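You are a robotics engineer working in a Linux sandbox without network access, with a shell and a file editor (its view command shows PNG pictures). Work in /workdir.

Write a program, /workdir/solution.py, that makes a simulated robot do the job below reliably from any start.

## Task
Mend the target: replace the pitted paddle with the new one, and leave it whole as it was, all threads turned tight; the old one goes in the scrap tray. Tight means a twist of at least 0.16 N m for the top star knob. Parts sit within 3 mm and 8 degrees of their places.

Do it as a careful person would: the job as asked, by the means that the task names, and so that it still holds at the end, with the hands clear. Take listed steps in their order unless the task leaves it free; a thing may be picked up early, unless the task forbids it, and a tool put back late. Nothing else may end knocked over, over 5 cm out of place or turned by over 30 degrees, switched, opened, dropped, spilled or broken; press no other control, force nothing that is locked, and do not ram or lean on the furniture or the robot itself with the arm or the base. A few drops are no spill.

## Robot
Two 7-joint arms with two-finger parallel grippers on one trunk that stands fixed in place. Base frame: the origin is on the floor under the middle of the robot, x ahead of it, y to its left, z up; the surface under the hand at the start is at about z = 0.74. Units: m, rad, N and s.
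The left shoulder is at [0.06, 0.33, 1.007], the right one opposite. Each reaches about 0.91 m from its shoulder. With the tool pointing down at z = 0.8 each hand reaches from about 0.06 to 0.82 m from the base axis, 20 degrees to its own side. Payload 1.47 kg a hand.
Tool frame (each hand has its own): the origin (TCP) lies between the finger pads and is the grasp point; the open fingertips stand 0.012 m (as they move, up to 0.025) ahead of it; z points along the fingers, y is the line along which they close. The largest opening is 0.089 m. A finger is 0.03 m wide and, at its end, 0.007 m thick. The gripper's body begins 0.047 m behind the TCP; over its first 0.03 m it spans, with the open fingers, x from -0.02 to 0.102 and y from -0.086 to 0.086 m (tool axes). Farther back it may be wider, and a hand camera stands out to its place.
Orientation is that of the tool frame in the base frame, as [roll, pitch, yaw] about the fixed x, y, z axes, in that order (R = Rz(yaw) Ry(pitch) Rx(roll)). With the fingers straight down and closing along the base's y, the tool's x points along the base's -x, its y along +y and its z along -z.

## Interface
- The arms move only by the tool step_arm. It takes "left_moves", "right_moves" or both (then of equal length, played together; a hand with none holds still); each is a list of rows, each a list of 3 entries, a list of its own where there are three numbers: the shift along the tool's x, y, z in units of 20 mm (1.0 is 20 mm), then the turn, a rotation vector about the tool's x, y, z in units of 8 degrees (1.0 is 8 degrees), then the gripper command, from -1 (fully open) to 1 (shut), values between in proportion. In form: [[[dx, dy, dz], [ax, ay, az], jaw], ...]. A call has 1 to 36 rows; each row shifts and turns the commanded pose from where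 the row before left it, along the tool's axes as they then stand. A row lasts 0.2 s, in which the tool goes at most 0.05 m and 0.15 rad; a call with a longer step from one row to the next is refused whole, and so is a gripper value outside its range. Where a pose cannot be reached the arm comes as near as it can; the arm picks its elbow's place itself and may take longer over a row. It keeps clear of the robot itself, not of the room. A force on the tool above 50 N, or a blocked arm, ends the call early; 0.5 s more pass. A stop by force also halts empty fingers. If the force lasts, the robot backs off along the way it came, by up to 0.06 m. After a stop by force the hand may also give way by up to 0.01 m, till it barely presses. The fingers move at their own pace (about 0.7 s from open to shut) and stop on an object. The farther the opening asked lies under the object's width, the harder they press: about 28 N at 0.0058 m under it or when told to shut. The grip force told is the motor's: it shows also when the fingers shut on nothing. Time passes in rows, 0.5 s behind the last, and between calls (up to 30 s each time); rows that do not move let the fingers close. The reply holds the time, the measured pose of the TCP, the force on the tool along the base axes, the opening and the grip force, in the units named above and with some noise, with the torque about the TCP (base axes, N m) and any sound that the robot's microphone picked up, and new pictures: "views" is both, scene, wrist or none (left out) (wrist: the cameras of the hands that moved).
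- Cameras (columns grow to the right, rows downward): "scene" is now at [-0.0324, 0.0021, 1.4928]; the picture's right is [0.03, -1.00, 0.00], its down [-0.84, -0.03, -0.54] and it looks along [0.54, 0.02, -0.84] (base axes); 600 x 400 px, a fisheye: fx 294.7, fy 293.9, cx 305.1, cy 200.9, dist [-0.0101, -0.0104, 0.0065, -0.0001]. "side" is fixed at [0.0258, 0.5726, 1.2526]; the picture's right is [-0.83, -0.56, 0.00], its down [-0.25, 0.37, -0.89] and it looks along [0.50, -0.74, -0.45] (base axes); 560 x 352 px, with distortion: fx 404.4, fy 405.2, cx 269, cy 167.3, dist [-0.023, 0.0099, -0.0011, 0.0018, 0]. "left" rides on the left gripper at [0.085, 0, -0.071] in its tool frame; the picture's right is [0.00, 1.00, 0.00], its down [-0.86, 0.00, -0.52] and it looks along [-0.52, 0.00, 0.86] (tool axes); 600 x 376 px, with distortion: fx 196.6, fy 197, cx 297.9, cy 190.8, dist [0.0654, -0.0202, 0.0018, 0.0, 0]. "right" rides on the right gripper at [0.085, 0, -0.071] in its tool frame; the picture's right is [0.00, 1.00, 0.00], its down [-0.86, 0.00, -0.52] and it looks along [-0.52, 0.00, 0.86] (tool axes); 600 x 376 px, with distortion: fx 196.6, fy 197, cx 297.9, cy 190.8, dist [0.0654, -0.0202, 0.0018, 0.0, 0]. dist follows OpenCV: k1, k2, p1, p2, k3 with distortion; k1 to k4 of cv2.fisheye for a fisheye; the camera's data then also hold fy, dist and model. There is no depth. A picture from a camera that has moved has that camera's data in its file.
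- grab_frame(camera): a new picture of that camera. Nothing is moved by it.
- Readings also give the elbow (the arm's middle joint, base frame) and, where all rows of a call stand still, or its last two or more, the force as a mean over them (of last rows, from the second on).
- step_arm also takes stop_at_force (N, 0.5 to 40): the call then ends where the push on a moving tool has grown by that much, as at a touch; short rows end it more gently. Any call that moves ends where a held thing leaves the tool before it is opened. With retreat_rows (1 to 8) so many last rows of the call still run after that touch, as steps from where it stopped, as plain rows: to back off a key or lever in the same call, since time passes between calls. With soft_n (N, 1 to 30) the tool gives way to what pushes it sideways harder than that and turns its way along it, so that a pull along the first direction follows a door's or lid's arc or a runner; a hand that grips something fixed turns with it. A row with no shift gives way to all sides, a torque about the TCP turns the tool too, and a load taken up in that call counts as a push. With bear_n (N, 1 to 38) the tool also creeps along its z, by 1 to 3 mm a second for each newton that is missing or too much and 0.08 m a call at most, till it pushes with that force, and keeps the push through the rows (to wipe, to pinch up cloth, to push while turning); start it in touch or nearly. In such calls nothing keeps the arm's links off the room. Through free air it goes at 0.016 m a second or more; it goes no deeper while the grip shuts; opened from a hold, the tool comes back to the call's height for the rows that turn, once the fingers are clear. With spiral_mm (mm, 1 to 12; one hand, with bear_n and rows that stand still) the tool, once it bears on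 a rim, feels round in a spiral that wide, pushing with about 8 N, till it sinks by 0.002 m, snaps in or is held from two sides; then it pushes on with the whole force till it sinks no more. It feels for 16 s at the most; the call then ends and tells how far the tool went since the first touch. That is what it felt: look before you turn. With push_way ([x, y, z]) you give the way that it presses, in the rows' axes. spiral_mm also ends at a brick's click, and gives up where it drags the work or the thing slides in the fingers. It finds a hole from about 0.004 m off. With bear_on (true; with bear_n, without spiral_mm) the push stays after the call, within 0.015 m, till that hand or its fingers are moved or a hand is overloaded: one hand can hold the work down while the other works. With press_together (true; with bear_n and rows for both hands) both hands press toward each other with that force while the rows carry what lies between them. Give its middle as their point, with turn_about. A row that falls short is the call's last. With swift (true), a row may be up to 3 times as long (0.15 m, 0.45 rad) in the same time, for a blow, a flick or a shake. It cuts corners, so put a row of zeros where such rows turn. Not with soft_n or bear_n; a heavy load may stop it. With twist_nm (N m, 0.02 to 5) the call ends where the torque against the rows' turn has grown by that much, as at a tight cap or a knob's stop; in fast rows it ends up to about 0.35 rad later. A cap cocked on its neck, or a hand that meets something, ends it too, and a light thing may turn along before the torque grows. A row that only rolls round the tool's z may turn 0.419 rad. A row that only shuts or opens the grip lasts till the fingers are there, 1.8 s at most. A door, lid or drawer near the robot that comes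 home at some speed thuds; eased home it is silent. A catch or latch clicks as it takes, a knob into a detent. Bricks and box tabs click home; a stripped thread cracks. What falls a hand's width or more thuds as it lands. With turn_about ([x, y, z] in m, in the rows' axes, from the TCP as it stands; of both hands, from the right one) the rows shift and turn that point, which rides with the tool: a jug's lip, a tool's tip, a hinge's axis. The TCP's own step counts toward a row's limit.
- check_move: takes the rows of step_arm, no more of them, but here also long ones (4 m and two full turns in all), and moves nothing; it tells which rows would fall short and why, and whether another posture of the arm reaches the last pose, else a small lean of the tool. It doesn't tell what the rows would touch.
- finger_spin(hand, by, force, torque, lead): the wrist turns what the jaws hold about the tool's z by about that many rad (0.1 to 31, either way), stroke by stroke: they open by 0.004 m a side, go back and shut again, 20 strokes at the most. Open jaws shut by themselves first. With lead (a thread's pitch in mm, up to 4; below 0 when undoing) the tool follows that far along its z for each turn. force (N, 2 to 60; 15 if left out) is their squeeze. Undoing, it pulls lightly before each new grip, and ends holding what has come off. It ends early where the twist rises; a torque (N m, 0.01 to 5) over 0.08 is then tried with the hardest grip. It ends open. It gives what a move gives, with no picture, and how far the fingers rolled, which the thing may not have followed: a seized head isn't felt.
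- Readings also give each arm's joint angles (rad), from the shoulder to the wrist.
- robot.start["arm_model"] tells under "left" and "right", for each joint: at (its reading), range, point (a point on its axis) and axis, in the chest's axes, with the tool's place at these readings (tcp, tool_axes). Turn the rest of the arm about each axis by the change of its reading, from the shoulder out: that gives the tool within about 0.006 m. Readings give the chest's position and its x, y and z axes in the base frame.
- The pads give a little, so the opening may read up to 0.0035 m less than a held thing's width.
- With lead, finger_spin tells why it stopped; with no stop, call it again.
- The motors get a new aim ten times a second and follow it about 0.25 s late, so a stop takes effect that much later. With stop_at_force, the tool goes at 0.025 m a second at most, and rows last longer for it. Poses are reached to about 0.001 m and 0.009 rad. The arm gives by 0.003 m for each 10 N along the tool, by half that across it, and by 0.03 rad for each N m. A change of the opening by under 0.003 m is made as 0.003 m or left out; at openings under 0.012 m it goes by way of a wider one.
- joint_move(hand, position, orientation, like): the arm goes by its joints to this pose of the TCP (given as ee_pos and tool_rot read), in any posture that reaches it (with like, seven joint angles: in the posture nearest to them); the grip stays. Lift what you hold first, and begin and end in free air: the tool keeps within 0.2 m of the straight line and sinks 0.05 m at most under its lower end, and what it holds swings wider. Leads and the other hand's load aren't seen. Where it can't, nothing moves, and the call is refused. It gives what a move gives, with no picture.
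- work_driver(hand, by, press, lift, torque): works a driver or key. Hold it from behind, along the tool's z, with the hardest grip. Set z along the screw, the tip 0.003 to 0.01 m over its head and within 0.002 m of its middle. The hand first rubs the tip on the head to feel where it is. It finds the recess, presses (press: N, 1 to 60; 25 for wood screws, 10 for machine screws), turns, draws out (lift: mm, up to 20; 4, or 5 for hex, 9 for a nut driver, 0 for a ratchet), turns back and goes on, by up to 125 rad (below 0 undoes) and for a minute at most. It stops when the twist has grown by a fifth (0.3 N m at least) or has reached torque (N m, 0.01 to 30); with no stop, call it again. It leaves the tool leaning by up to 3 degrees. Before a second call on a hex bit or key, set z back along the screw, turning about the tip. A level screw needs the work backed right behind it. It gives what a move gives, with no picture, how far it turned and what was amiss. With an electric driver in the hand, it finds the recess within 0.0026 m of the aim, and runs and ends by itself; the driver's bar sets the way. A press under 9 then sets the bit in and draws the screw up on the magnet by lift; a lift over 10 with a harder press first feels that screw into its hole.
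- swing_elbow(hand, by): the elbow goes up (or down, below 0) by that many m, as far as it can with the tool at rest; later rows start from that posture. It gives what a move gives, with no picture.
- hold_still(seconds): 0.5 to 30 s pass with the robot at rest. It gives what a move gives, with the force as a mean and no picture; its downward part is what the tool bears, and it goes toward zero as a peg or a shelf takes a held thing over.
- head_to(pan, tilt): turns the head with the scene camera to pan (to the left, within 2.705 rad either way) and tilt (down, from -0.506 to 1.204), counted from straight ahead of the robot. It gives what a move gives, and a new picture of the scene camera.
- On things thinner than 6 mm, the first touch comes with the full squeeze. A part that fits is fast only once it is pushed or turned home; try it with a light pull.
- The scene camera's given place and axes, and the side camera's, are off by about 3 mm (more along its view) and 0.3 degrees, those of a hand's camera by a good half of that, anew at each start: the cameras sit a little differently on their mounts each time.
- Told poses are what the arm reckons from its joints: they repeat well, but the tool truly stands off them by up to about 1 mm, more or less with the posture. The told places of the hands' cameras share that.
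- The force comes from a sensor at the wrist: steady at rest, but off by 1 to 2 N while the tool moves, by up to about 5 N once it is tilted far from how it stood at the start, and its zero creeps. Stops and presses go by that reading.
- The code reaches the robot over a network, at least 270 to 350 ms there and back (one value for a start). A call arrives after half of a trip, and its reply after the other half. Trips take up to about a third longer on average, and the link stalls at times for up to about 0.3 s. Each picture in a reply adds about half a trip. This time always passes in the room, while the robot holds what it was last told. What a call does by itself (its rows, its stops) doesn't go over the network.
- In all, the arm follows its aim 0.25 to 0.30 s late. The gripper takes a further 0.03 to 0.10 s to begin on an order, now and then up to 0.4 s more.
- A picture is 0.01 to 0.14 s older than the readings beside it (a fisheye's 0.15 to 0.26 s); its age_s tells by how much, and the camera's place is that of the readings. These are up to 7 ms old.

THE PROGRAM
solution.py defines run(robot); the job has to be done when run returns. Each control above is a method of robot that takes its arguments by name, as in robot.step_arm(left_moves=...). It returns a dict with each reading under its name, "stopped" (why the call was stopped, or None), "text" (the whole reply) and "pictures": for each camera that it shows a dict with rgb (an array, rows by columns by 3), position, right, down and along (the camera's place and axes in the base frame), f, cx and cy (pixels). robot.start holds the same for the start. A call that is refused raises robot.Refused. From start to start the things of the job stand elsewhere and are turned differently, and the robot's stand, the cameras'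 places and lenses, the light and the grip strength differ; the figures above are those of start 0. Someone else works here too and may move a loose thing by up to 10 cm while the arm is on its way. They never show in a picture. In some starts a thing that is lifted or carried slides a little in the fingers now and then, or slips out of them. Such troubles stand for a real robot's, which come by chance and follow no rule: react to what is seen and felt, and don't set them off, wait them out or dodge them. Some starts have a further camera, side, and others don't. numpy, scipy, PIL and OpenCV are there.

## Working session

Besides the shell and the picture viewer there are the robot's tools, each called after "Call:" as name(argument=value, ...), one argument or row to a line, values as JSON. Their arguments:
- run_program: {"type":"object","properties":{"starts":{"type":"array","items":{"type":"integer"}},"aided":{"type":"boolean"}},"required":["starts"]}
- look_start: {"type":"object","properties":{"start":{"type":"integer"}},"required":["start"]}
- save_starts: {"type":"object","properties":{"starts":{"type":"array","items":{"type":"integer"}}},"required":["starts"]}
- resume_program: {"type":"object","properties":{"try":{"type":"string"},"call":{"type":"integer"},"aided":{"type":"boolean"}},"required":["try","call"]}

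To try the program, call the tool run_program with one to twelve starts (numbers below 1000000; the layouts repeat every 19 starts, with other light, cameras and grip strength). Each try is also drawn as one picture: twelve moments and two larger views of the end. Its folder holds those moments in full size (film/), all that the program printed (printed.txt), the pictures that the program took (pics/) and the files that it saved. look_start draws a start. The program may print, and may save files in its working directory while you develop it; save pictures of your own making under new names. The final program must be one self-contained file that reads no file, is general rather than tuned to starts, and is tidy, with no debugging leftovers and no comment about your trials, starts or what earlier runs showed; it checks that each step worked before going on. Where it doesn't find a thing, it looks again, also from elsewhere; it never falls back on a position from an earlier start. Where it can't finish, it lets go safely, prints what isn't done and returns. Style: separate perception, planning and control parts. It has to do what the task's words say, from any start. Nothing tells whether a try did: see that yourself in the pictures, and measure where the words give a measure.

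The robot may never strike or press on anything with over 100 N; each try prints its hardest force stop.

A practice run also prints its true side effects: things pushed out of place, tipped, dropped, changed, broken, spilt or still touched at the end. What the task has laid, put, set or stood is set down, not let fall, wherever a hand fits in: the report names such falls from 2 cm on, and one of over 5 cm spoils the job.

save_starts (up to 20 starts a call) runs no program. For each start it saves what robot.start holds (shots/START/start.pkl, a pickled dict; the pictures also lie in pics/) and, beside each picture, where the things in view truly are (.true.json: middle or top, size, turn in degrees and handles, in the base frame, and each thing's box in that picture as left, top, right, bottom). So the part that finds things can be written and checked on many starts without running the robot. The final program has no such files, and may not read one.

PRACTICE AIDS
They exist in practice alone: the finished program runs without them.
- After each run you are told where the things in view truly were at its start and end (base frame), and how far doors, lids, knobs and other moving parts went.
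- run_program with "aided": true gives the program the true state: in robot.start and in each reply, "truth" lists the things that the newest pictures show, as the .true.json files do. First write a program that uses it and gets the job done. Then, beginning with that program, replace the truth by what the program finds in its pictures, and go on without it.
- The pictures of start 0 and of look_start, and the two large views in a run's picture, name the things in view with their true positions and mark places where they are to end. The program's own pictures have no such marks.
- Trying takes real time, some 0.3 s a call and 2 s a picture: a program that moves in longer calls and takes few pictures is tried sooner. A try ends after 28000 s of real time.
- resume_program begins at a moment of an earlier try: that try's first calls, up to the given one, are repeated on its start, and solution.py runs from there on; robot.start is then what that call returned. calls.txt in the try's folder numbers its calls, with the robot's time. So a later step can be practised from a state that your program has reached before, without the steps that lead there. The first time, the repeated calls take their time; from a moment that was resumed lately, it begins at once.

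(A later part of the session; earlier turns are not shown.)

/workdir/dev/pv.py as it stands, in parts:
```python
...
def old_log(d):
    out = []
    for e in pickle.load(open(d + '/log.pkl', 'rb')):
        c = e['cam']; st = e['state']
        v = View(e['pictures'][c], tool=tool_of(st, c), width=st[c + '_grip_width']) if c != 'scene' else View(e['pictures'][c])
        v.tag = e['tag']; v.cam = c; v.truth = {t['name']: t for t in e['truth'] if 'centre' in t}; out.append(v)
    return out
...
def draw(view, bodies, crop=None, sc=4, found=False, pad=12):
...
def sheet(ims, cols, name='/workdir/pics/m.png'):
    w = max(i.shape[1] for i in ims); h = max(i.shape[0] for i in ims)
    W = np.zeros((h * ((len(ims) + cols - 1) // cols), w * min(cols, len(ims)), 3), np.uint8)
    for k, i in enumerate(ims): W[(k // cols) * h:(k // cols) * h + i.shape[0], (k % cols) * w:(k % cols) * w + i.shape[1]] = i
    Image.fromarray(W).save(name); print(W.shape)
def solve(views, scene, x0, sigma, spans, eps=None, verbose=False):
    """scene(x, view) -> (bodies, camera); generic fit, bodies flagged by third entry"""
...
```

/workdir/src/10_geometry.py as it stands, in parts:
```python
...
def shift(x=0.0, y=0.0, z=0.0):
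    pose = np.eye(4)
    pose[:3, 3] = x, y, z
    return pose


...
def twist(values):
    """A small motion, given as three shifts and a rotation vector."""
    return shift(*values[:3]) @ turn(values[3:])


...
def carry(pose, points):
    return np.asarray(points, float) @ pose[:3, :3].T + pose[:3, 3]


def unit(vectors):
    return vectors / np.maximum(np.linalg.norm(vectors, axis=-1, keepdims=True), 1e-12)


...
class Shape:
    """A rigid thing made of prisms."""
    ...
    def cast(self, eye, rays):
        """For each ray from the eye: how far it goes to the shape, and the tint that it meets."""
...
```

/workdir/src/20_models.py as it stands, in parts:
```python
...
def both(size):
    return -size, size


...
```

View /workdir/pics/m.png

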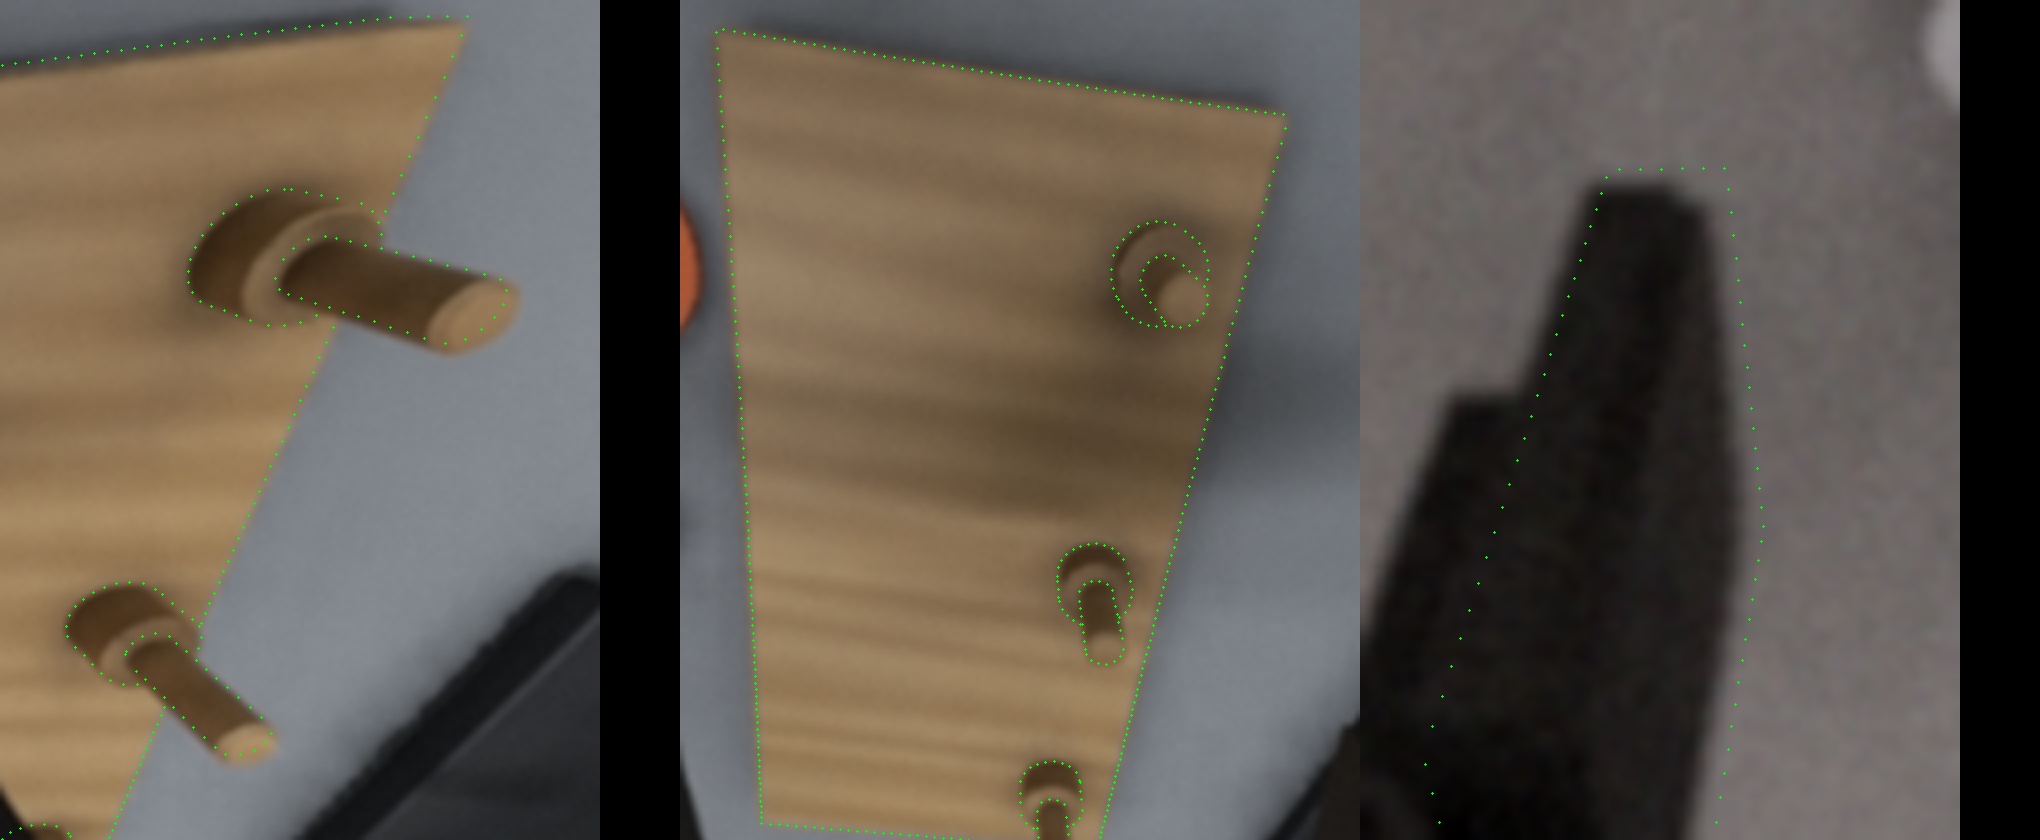

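```bash
cd /workdir; python3 - <<'E'
import pickle
for s in range(19):
    d=pickle.load(open(f'shots/{s}/start.pkl','rb'))
    print(s,[round(a,1) for a in d['left_joint angles']],[round(a,1) for a in d['right_joint angles']],d['right_elbow'])
E
cat > dev/t5.py <<'E'
exec(open('/workdir/dev/pv.py').read())
def tip_reach(w): return np.sqrt(0.055**2 - (w/2-0.009)**2) - 0.0297
cal = pickle.load(open('dev/cal2.pkl','rb'))
def sc(x=1,y=1,z=1): return np.diag([x,y,z,1.])
def fh(bodies, eye, points):
    ranges, tints = np.full(len(points), np.inf), np.full(len(points), "", dtype="U8")
    for shape, pose in bodies:
        back = inv(pose); o = carry(back, eye); rays = unit(points - eye) @ back[:3,:3].T
        reach, tint = shape.cast(o, rays); c = reach < ranges; ranges[c] = reach[c]; tints[c] = tint[c]
    return ranges, tints
first_hit = fh
U = Shape([box((0,.01),(0,.01),(0,.01),'black')])
def B(xs, ys, zs):
    ys = sorted(ys); return shift(xs[0], ys[0], zs[0]) @ sc((xs[1]-xs[0])*100, (ys[1]-ys[0])*100, (zs[1]-zs[0])*100)
names = 'padx pady padz platex plate0 plate1 platez thick1 thickz'.split()
def fingers(x, v):
    m = np.array(x) / 1e3; t = tip_reach(v.width); h = v.width / 2; out = []
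    for s in (-1, 1):
        out += [(U, v.tool @ B(both(m[0]), (s*(h+m[1]), s*(h+0.004)), (t-0.036, t+m[2])), 1), (U, v.tool @ B(both(m[3]), (s*(h+m[4]), s*(h+m[5])), (t-0.036, t+m[6])), 1), (U, v.tool @ B(both(m[3]), (s*(h+0.004), s*(h+m[7])), (t-0.036, t+m[8])), 1),
                (U, v.tool @ B(both(0.02), (s*(h-0.003), s*(h+0.035)), (t-0.07, t-0.030)), 0)]
    return out
for tags in (('stand','survey2','new_far'), ('new_near',)):
  V = []
  for d in sorted(glob.glob('runs/005_*')):
    for v in old_log(d):
        if v.cam == 'right' and v.tag in tags: v.pose = v.told @ twist(cal[d][3:9] * np.r_[[1e-3]*3, [1]*3]); v.d = d; V.append(v)
  x, sd, E = solve(V, lambda x, v: (fingers(x, v), v.pose), [14.5, 0.5, -1.5, 15, 2.3, 7.5, -0.5, 12, -18], [1,1,1,.01,1,1,1,1,2], [4, 3, 2, 1.5, 1.5])
  print(dict(zip(names, x.round(2))))
  for d in sorted(glob.glob('runs/005_*')):
    W = [v for v in V if v.d == d]
    c, sd, _ = solve(W, lambda c, v: (fingers(x, v), shift(*(v.tool[:3,:3] @ c / 1e3)) @ v.pose), [0,0,0], [2,2,2], [3, 2, 1.5, 1.5])
    print(c.round(2), end=' ')
  print(sd)
v = V[4]
sheet([draw(v, [b[:2] for b in fingers(x, v)], (230, 195, 370, 279), 8)], 1)
E
python3 dev/t5.py
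```

```text
0 [0.9, -0.3, -0.2, 1.9, -0.0, 1.5, -2.5] [1.1, -0.7, -0.4, 2.0, -0.3, 1.7, -2.4] [0.019, -0.468, 1.268]
1 [1.1, -0.5, -0.4, 1.9, -0.2, 1.7, -2.4] [1.1, -0.6, -0.4, 2.1, -0.2, 1.6, -2.4] [0.0202, -0.4561, 1.2741]
2 [0.9, -0.4, -0.3, 1.9, -0.1, 1.6, -2.5] [1.2, -0.6, -0.4, 1.9, -0.2, 1.8, -2.4] [0.035, -0.4441, 1.2809]
3 [0.8, -0.4, -0.2, 2.0, -0.1, 1.5, -2.5] [1.2, -0.5, -0.4, 1.9, -0.2, 1.7, -2.4] [0.041, -0.4341, 1.2848]
4 [0.6, -0.0, 0.1, 1.4, 0.0, 1.7, -2.4] [1.2, -0.9, -0.6, 2.1, -0.5, 1.8, -2.5] [0.006, -0.5261, 1.224]
5 [1.0, -0.5, -0.3, 2.1, -0.1, 1.5, -2.5] [1.2, -0.6, -0.4, 1.9, -0.3, 1.8, -2.4] [0.034, -0.4531, 1.277]
6 [0.7, -0.2, 0.1, 1.7, 0.0, 1.7, -2.3] [1.3, -0.9, -0.6, 2.1, -0.5, 1.8, -2.4] [0.038, -0.528, 1.228]
7 [0.9, -0.2, -0.2, 1.7, -0.0, 1.7, -2.5] [1.1, -0.6, -0.4, 2.0, -0.2, 1.7, -2.4] [0.0309, -0.451, 1.2769]
8 [0.7, -0.2, -0.0, 1.6, -0.0, 1.7, -2.5] [1.1, -0.7, -0.4, 2.0, -0.3, 1.8, -2.4] [0.0191, -0.4689, 1.267]
9 [0.7, -0.4, -0.1, 1.8, -0.0, 1.7, -2.5] [1.4, -0.6, -0.8, 2.1, -0.4, 1.5, -2.4] [0.0641, -0.48, 1.2638]
10 [0.9, -0.3, -0.2, 1.8, -0.1, 1.7, -2.5] [1.0, -0.4, -0.4, 2.0, -0.1, 1.5, -2.4] [0.0401, -0.3999, 1.296]
11 [1.0, -0.4, -0.3, 2.1, -0.1, 1.4, -2.4] [1.3, -0.4, -0.7, 2.0, -0.3, 1.5, -2.5] [0.07, -0.4138, 1.292]
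12 [0.7, -0.2, 0.0, 1.7, 0.0, 1.6, -2.5] [1.3, -0.7, -0.7, 2.0, -0.4, 1.7, -2.4] [0.052, -0.4978, 1.253]
13 [0.7, -0.3, -0.1, 1.7, -0.0, 1.7, -2.5] [1.2, -0.6, -0.4, 2.0, -0.3, 1.7, -2.4] [0.029, -0.4609, 1.2719]
14 [0.8, -0.1, 0.1, 1.5, 0.0, 1.7, -2.2] [-1.1, -0.6, 0.5, 2.1, 0.3, 1.6, 2.5] [0.0261, -0.2031, 1.2741]
15 [0.4, 0.1, 0.2, 1.4, -0.0, 1.7, -2.5] [1.1, -0.7, -0.4, 2.0, -0.3, 1.7, -2.4] [0.02, -0.467, 1.268]
16 [0.8, -0.2, -0.1, 1.8, -0.0, 1.6, -2.5] [1.1, -0.6, -0.4, 2.0, -0.2, 1.7, -2.4] [0.022, -0.4591, 1.273]
17 [0.9, -0.3, -0.2, 2.0, -0.1, 1.5, -2.5] [1.3, -0.7, -0.7, 2.1, -0.5, 1.6, -2.4] [0.0512, -0.5, 1.2509]
18 [0.7, -0.3, -0.1, 1.7, -0.0, 1.7, -2.5] [1.1, -0.7, -0.4, 2.0, -0.3, 1.8, -2.4] [0.02, -0.468, 1.268]
{'padx': np.float64(14.48), 'pady': np.float64(0.19), 'padz': np.float64(-1.41), 'platex': np.float64(15.0), 'plate0': np.float64(0.86), 'plate1': np.float64(7.92), 'platez': np.float64(-0.99), 'thick1': np.float64(11.46), 'thickz': np.float64(-18.14)}
[ 0.53 -0.78 -0.77] [ 1.03  0.68 -0.78] [ 0.33  0.1  -0.5 ] [ 0.9  -0.45 -0.31] [ 1.27 -0.42 -1.62] [ 0.65  0.86 -0.8 ] [ 0.87 -0.29 -0.63] [ 0.13 -0.03 -0.21] [ 0.23  0.05 -0.01] [ 0.91 -0.94 -0.84] [ 0.9  -0.55 -0.4 ] [ 0.84  0.54 -1.18] [0.254 0.127 0.254]
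{'padx': np.float64(14.78), 'pady': np.float64(0.33), 'padz': np.float64(-1.24), 'platex': np.float64(15.0), 'plate0': np.float64(1.71), 'plate1': np.float64(7.65), 'platez': np.float64(-1.16), 'thick1': np.float64(11.22), 'thickz': np.float64(-18.89)}
[ 0.28  0.7  -0.13] [-0.56 -0.03  0.02] [ 0.07 -0.01 -0.  ] [0.55 1.55 0.45] [ 0.96  0.78 -0.91] [ 1.54  0.24 -0.13] [-0.22  0.12  0.37] [ 0.35  0.46 -1.04] [-0.19 -0.82  0.09] [-0.49 -0.13 -0.56] [-0.1  -0.19  0.2 ] [ 0.19  0.52 -0.1 ] [0.872 0.48  1.087]
(672, 1120, 3)
```

View /workdir/pics/m.png

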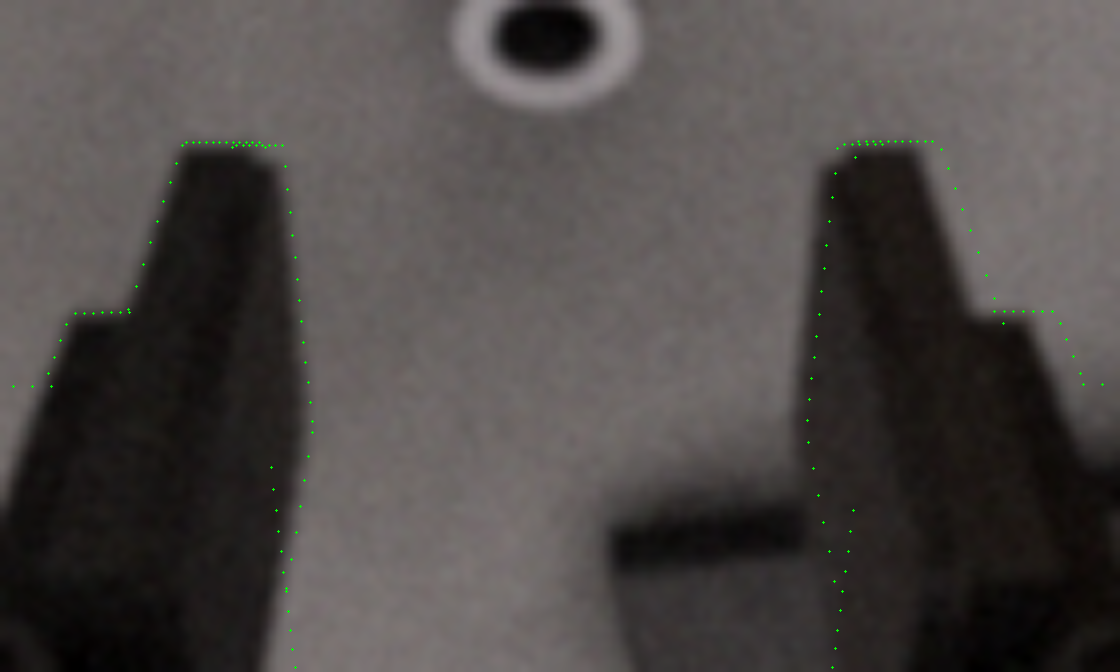

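```bash
cd /workdir; ls; ls src dev runs; cat src/10_geometry.py
```

```text
dev
dump.py
pics
runs
shots
solution.py
src
start0
dev:
base.py
cal.pkl
cal2.pkl
e1.py
e2.py
e3.py
e4.py
mont.py
pv.py
sheet.py
t1.py
t2.py
t2b.py
t3.py
t4.py
t5.py
x0.pkl

runs:
002_start0
003_start0
004_start0
005_start1
005_start10
005_start11
005_start12
005_start13
005_start14
005_start16
005_start18
005_start3
005_start4
005_start6
005_start9

src:
10_geometry.py
20_models.py
30_views.py
import cv2
import numpy as np
from scipy import ndimage
from scipy.spatial.transform import Rotation

# ============================================================================
# Geometry: poses are 4 x 4 matrices, lengths are metres, angles are degrees
# ============================================================================

X, Y, Z = np.eye(3)


def shift(x=0.0, y=0.0, z=0.0):
    pose = np.eye(4)
    pose[:3, 3] = x, y, z
    return pose


def turn(axis, degrees=1.0):
    pose = np.eye(4)
    pose[:3, :3] = Rotation.from_rotvec(np.radians(degrees) * np.asarray(axis, float)).as_matrix()
    return pose


def twist(values):
    """A small motion, given as three shifts and a rotation vector."""
    return shift(*values[:3]) @ turn(values[3:])


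def untwist(pose):
    return np.r_[pose[:3, 3], Rotation.from_matrix(pose[:3, :3]).as_rotvec(degrees=True)]


def inv(pose):
    return np.linalg.inv(pose)


def carry(pose, points):
    return np.asarray(points, float) @ pose[:3, :3].T + pose[:3, 3]


def unit(vectors):
    return vectors / np.maximum(np.linalg.norm(vectors, axis=-1, keepdims=True), 1e-12)


def wrap(degrees):
    return (degrees + 180.0) % 360.0 - 180.0


def heading(pose):
    """The compass direction of a pose's x axis."""
    return np.degrees(np.arctan2(pose[1, 0], pose[0, 0]))


def tilt(pose):
    """The angle between a pose's z axis and the vertical."""
    return np.degrees(np.arccos(np.clip(pose[2, 2], -1.0, 1.0)))


def level(x, y, z, yaw=0.0):
    return shift(x, y, z) @ turn(Z, yaw)


def gap(a, b):
    """Distance and angle between two poses."""
    step = untwist(inv(a) @ b)
    return np.linalg.norm(step[:3]), np.linalg.norm(step[3:])


def blend(a, b, share):
    pose = a @ turn(untwist(inv(a) @ b)[3:], share)
    pose[:3, 3] = a[:3, 3] + share * (b[:3, 3] - a[:3, 3])
    return pose


class Prism:
    """A convex polygon drawn out along z, of one material (its tint)."""

    FACES = 34

    def __init__(self, polygon, low, high, tint, place=np.eye(4)):
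        count = len(polygon)
        below = np.c_[polygon, np.full(count, low)]
        above = np.c_[polygon, np.full(count, high)]
        sides = unit(np.cross(np.roll(below, -1, 0) - below, Z))
        normals = np.vstack([sides, Z, -Z]) @ place[:3, :3].T
        below, above = carry(place, below), carry(place, above)
        offsets = np.sum(normals * np.vstack([below, above[0], below[0]]), 1)
        spare = self.FACES - count - 2
        self.normals = np.vstack([normals, np.tile(normals[0], (spare, 1))])
        self.offsets = np.r_[offsets, np.full(spare, offsets[0])]
        side = np.arange(count)
        self.starts = np.vstack([above, below, below])
        self.ends = np.vstack([np.roll(above, -1, 0), np.roll(below, -1, 0), above])
        self.between = np.c_[np.tile(side, 3), np.r_[np.full(count, count), np.full(count, count + 1), np.roll(side, 1)]]
        self.corners = np.vstack([below, above])
        self.middle = self.corners.mean(0)
        self.tint = tint


def box(xs, ys, zs, tint, place=np.eye(4)):
    (x0, x1), (y0, y1) = sorted(xs), sorted(ys)
    return Prism(np.array([[x0, y0], [x1, y0], [x1, y1], [x0, y1]]), *zs, tint, place)


def cylinder(radius, low, high, tint, place=np.eye(4)):
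    angles = np.linspace(0, 2 * np.pi, Prism.FACES - 2, endpoint=False)
    return Prism(1.003 * radius * np.c_[np.cos(angles), np.sin(angles)], low, high, tint, place)


class Shape:
    """A rigid thing made of prisms."""

    def __init__(self, prisms):
        self.prisms = prisms
        self.normals = np.array([p.normals for p in prisms])
        self.offsets = np.array([p.offsets for p in prisms])
        self.corners = np.vstack([p.corners for p in prisms])
        self.tints = np.array([p.tint for p in prisms])

    def cast(self, eye, rays):
        """For each ray from the eye: how far it goes to the shape, and the tint that it meets."""
        slope = (rays @ self.normals.reshape(-1, 3).T).reshape(len(rays), *self.offsets.shape)
        slope[np.abs(slope) < 1e-9] = 1e-9
        reach = (self.offsets - self.normals @ eye) / slope
        enter = np.where(slope < 0, reach, -np.inf).max(2)
        leave = np.where(slope > 0, reach, np.inf).min(2)
        enter[(enter > leave) | (enter < 0)] = np.inf
        return enter.min(1), np.where(np.isfinite(enter.min(1)), self.tints[enter.argmin(1)], "")

    def distance(self, points):
        """How far points lie outside the shape, at the least."""
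        return np.min([(points @ p.normals.T - p.offsets).max(1) for p in self.prisms], 0)

    def outline(self, eye, spacing):
        """Points on the outlines of the prisms as the eye sees them, with outward directions and tints."""
        points, outward, tints = [], [], []
        for prism in self.prisms:
            facing = (prism.normals @ eye > prism.offsets)[prism.between]
            rim = facing[:, 0] != facing[:, 1]
            if not rim.any():
                continue
            start, run = prism.starts[rim], prism.ends[rim] - prism.starts[rim]
            sight = start + run / 2 - eye
            across = np.cross(run, unit(sight))
            length = np.linalg.norm(across, axis=1) / np.linalg.norm(sight, axis=1)
            total = np.cumsum(length)
            at = np.arange(spacing / 2, total[-1], spacing)
            edge = np.searchsorted(total, at)
            spots = start[edge] + run[edge] * (1 - (total[edge] - at) / length[edge])[:, None]
            across = unit(across[edge])
            points.append(spots)
            outward.append(across * np.sign(np.sum(across * (spots - prism.middle), 1))[:, None])
            tints += [prism.tint] * len(at)
        return np.vstack(points), np.vstack(outward), np.array(tints, dtype=self.tints.dtype)
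```

```bash
cd /workdir; cat src/20_models.py src/30_views.py
```

```text
# ============================================================================
# Models: the sizes of the things and of the hand
# ============================================================================

TABLE = 0.74

HUB_RADIUS, HUB_HALF, BORE_RADIUS = 0.010, 0.013, 0.005
DISC_AT, DISC_RADIUS, PLATE_HALF, ARM_HALF = 0.068, 0.0222, 0.0015, 0.006
SLEEVE_RADIUS, SLEEVE_HALF = 0.009, 0.011
KNOB_HALF, KNOB_RADIUS, BOSS_RADIUS, HEAD_FOOT = 0.014, 0.017, 0.009, 0.0
POST_RADIUS, POST_TOP = 0.004, 0.172
BASE_HALF, BASE_TOP, COLLAR_TOP = (0.075, 0.060), 0.010, 0.036
BLOCK_HALF, BLOCK_TOP, PEG_TOP = (0.055, 0.105), 0.014, 0.050
PEGS = [(-0.04, y) for y in (-0.075, 0.0, 0.075)]
TRAY_HALF, TRAY_RIM, TRAY_FLOOR = (0.080, 0.095), 0.030, 0.004
SKIN = 0.00005


def both(size):
    return -size, size


def paddle_shape(tint):
    """Origin in the hub's middle, x along the arm, z along the bore."""
    face = shift(DISC_AT) @ turn(X, 90)
    return Shape([
        cylinder(HUB_RADIUS, *both(HUB_HALF), "steel"),
        cylinder(BORE_RADIUS, *both(HUB_HALF + SKIN), "bore"),
        box((HUB_RADIUS - 0.001, DISC_AT - DISC_RADIUS + 0.002), both(PLATE_HALF), both(ARM_HALF), tint),
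        cylinder(DISC_RADIUS, *both(PLATE_HALF), tint, face)])


def knob_shape():
    lobes = [cylinder(0.0045, HEAD_FOOT, KNOB_HALF, "black", turn(Z, 60 * i) @ shift(KNOB_RADIUS - 0.0045))
             for i in range(6)]
    return Shape([cylinder(BOSS_RADIUS, -KNOB_HALF, HEAD_FOOT, "black"),
                  cylinder(0.0145, HEAD_FOOT, KNOB_HALF, "black")] + lobes)


ORANGE_PADDLE, YELLOW_PADDLE, WHITE_PADDLE = map(paddle_shape, ("orange", "yellow", "white"))
KNOB = knob_shape()
SLEEVE = Shape([cylinder(SLEEVE_RADIUS, *both(SLEEVE_HALF), "brass"),
                cylinder(BORE_RADIUS, *both(SLEEVE_HALF + SKIN), "bore")])
STAND = Shape([box(both(BASE_HALF[0]), both(BASE_HALF[1]), (0, BASE_TOP), "black"),
               cylinder(0.009, BASE_TOP, COLLAR_TOP, "black"),
               cylinder(POST_RADIUS, COLLAR_TOP, POST_TOP, "steel")])
BLOCK = Shape([box(both(BLOCK_HALF[0]), both(BLOCK_HALF[1]), (0, BLOCK_TOP), "wood")]
              + [cylinder(0.009, BLOCK_TOP, 0.026, "wood", shift(*at)) for at in PEGS]
              + [cylinder(0.004, 0.026, PEG_TOP, "wood", shift(*at)) for at in PEGS])
TRAY = Shape([box(both(TRAY_HALF[0]), both(TRAY_HALF[1]), (0, TRAY_RIM), "red")])

OPEN = 0.0888
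LENS = np.array([0.085, 0.0, -0.071])


def tip_reach(width):
    """How far the fingertips stand ahead of the tool's origin at an opening."""
    return np.interp(width, [0.0, 0.018, 0.030, 0.045, 0.060, 0.075, OPEN],
                     [0.0247, 0.0253, 0.0249, 0.0235, 0.0210, 0.0172, 0.0124])


def fingers_shape(width):
    tip, half = tip_reach(width), width / 2
    prisms = []
    for side in (-1, 1):
        prisms.append(box(both(0.015), (side * half, side * (half + 0.007)), (tip - 0.04, tip), "black"))
    return Shape(prisms)


# ============================================================================
# Perception: pictures, and shapes fitted to their edges
# ============================================================================

# For each tint, the mix of red, green, blue and linear brightness in which it stands out from what is around it.
CONTRAST = {"orange": (1, -1, 0, 0), "red": (1, -1, 0, 0), "yellow": (0.3, 0.7, -1, 0), "brass": (0.7, 0.3, -1, 0),
            "wood": (1, 0, -1, 0), "black": (0, 0, 0, -1), "bore": (0, 0, 0, -1),
            "steel": (0.33, 0.34, 0.33, 0), "white": (0.33, 0.34, 0.33, 0)}
EITHER_WAY = ("steel", "white")


class View:
    """One picture with its camera."""

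    def __init__(self, picture, fix=np.eye(4), tool=None, width=None):
        self.rgb = np.asarray(picture["rgb"], np.float32)
        self.told = np.eye(4)
        axes = np.column_stack([picture[key] for key in ("right", "down", "along")])
        self.told[:3, :3] = Rotation.from_matrix(axes).as_matrix()
        self.told[:3, 3] = picture["position"]
        self.pose = self.told @ fix
        self.focal = np.array([picture["f"], picture.get("fy", picture["f"])])
        self.centre = np.array([picture["cx"], picture["cy"]])
        self.dist = np.r_[np.asarray(picture.get("dist", []), float), np.zeros(5)]
        self.fisheye = picture.get("model") == "fisheye"
        self.tool, self.width = tool, width
        self.smooth = cv2.GaussianBlur(np.dstack([self.rgb, 400 * (self.rgb.mean(2) / 255) ** 2]), (0, 0), 0.6)

    @property
    def eye(self):
        return self.pose[:3, 3]

    def project(self, points, pose=None):
        """Pixels of points in the base frame; points that the camera cannot see land far outside."""
        local = carry(inv(self.pose if pose is None else pose), points)
        depth = np.maximum(local[..., 2], 1e-6)
        x, y = local[..., 0] / depth, local[..., 1] / depth
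        r2, k = np.minimum(x * x + y * y, 1e4), self.dist
        if self.fisheye:
            r = np.sqrt(r2) + 1e-9
            a2 = np.arctan(r) ** 2
            scale = np.arctan(r) * (1 + a2 * (k[0] + a2 * (k[1] + a2 * (k[2] + a2 * k[3])))) / r
            u, v, seen = x * scale, y * scale, r < 2.2
        else:
            scale = 1 + r2 * (k[0] + r2 * (k[1] + r2 * k[4]))
            u = x * scale + 2 * k[2] * x * y + k[3] * (r2 + 2 * x * x)
            v = y * scale + k[2] * (r2 + 2 * y * y) + 2 * k[3] * x * y
            seen = r2 < 3.0
        return np.where(seen[..., None], np.stack([u, v], -1) * self.focal + self.centre, -1000.0)

    def inside(self, pixels, margin=2):
        rows, columns = self.rgb.shape[:2]
        return np.all((pixels > margin) & (pixels < np.array([columns, rows]) - 1 - margin), -1)


def sample(image, pixels):
    """Bilinear samples of an image at an array of pixels."""
    flat = np.asarray(pixels, np.float32).reshape(-1, 2)
    count = len(flat)
    flat = np.vstack([flat, np.zeros((-count % 1024 or 1024, 2), np.float32)]).reshape(-1, 1024, 2)
    values = cv2.remap(image, flat, None, cv2.INTER_LINEAR)
    return values.reshape(-1, *image.shape[2:])[:count].reshape(*pixels.shape[:-1], *image.shape[2:])


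def first_hit(bodies, eye, points):
    """Range and tint of what the eye meets first on its way to each point; bodies are (shape, pose)."""
    ranges, tints = np.full(len(points), np.inf), np.full(len(points), "", dtype="U8")
    for shape, pose in bodies:
        back = inv(pose)
        origin = carry(back, eye)
        rays = unit(carry(back, points) - origin)
        middle = shape.corners.mean(0)
        near = np.linalg.norm(np.cross(rays, middle - origin), axis=1) < np.linalg.norm(shape.corners - middle, axis=1).max()
        if near.any():
            reach, tint = shape.cast(origin, rays[near])
            closer = reach < ranges[near]
            index = np.flatnonzero(near)[closer]
            ranges[index], tints[index] = reach[closer], tint[closer]
    return ranges, tints


class Edges:
    """The visible outline of one body in one view, and where the picture shows it."""

    def __init__(self, view, shape, pose, bodies, span, camera=None, tints=None):
        camera = view.pose if camera is None else camera
        eye, pixel = camera[:3, 3], 1.0 / view.focal[0]
        local, outward, tint = shape.outline(carry(inv(pose), eye), 2.0 * pixel)
        points, outward = carry(pose, local), outward @ pose[:3, :3].T
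        distance = np.linalg.norm(points - eye, axis=1)
        step = outward * (distance * pixel)[:, None]
        keep = view.inside(view.project(points, camera), span + 2)
        if tints is not None:
            keep &= np.isin(tint, tints)
        local, tint, points, distance, step = (a[keep] for a in (local, tint, points, distance, step))
        _, inner = first_hit(bodies, eye, points - 0.3 * step)
        behind, outer = first_hit(bodies, eye, points + 1.2 * step)
        front, _ = first_hit(bodies, eye, points)
        keep = (inner == tint) & (outer != tint) & (behind > distance - 0.004) & (front > distance - 0.004)
        self.local, self.tint = local[keep], tint[keep]
        points, step = points[keep], step[keep]
        pixels = view.project(points, camera)
        along = view.project(points + np.cross(step, unit(points - eye)), camera) - pixels
        self.normal = unit(along[:, ::-1] * (1, -1))
        self.normal *= np.sign(np.sum(self.normal * (view.project(points + step, camera) - pixels), 1))[:, None]
        self.offset, self.strength = self.search(view, pixels, span)
        self.found = pixels + self.offset[:, None] * self.normal

    def search(self, view, pixels, span):
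        """The nearest clear edge along each normal, and how strong it is."""
        if not len(pixels):
            return np.zeros(0), np.zeros(0)
        at = np.arange(-np.ceil(span) - 1.0, np.ceil(span) + 1.01, 0.5)
        line = pixels[:, None] + at[:, None] * self.normal[:, None]
        side = (self.normal[:, ::-1] * (1, -1))[:, None]
        colours = sum(sample(view.smooth, line + k * side) for k in (-0.8, 0.0, 0.8)) / 3
        profile = np.einsum("nkc,nc->nk", colours, np.array([CONTRAST[t] for t in self.tint]))
        slope, at = profile[:, :-2] - profile[:, 2:], at[1:-1]
        slope = np.where(np.isin(self.tint, EITHER_WAY)[:, None], np.abs(slope), slope)
        left, middle, right = slope[:, :-2], slope[:, 1:-1], slope[:, 2:]
        peaks = np.where((middle >= left) & (middle > right), middle, 0.0)
        best = np.argmax(peaks * np.exp(-0.5 * (at[1:-1] / (0.7 * span)) ** 2), 1)
        rows = np.arange(len(best))
        a, b, c = left[rows, best], middle[rows, best], right[rows, best]
        fine = np.clip(0.25 * (a - c) / np.minimum(a - 2 * b + c, -1e-6), -0.25, 0.25)
        return at[1:-1][best] + fine, np.maximum(peaks[rows, best], 0.0)

    def misfit(self, view, pose, camera):
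        return np.sum((view.project(carry(pose, self.local), camera) - self.found) * self.normal, 1)

    def weight(self, span):
        trust = np.where(np.isin(self.tint, EITHER_WAY), 0.25, 1.0)
        clear = self.strength ** 2 / (self.strength ** 2 + 8.0 ** 2)
        return trust * clear / (1 + (self.offset / max(0.35 * span, 0.5)) ** 2)
```

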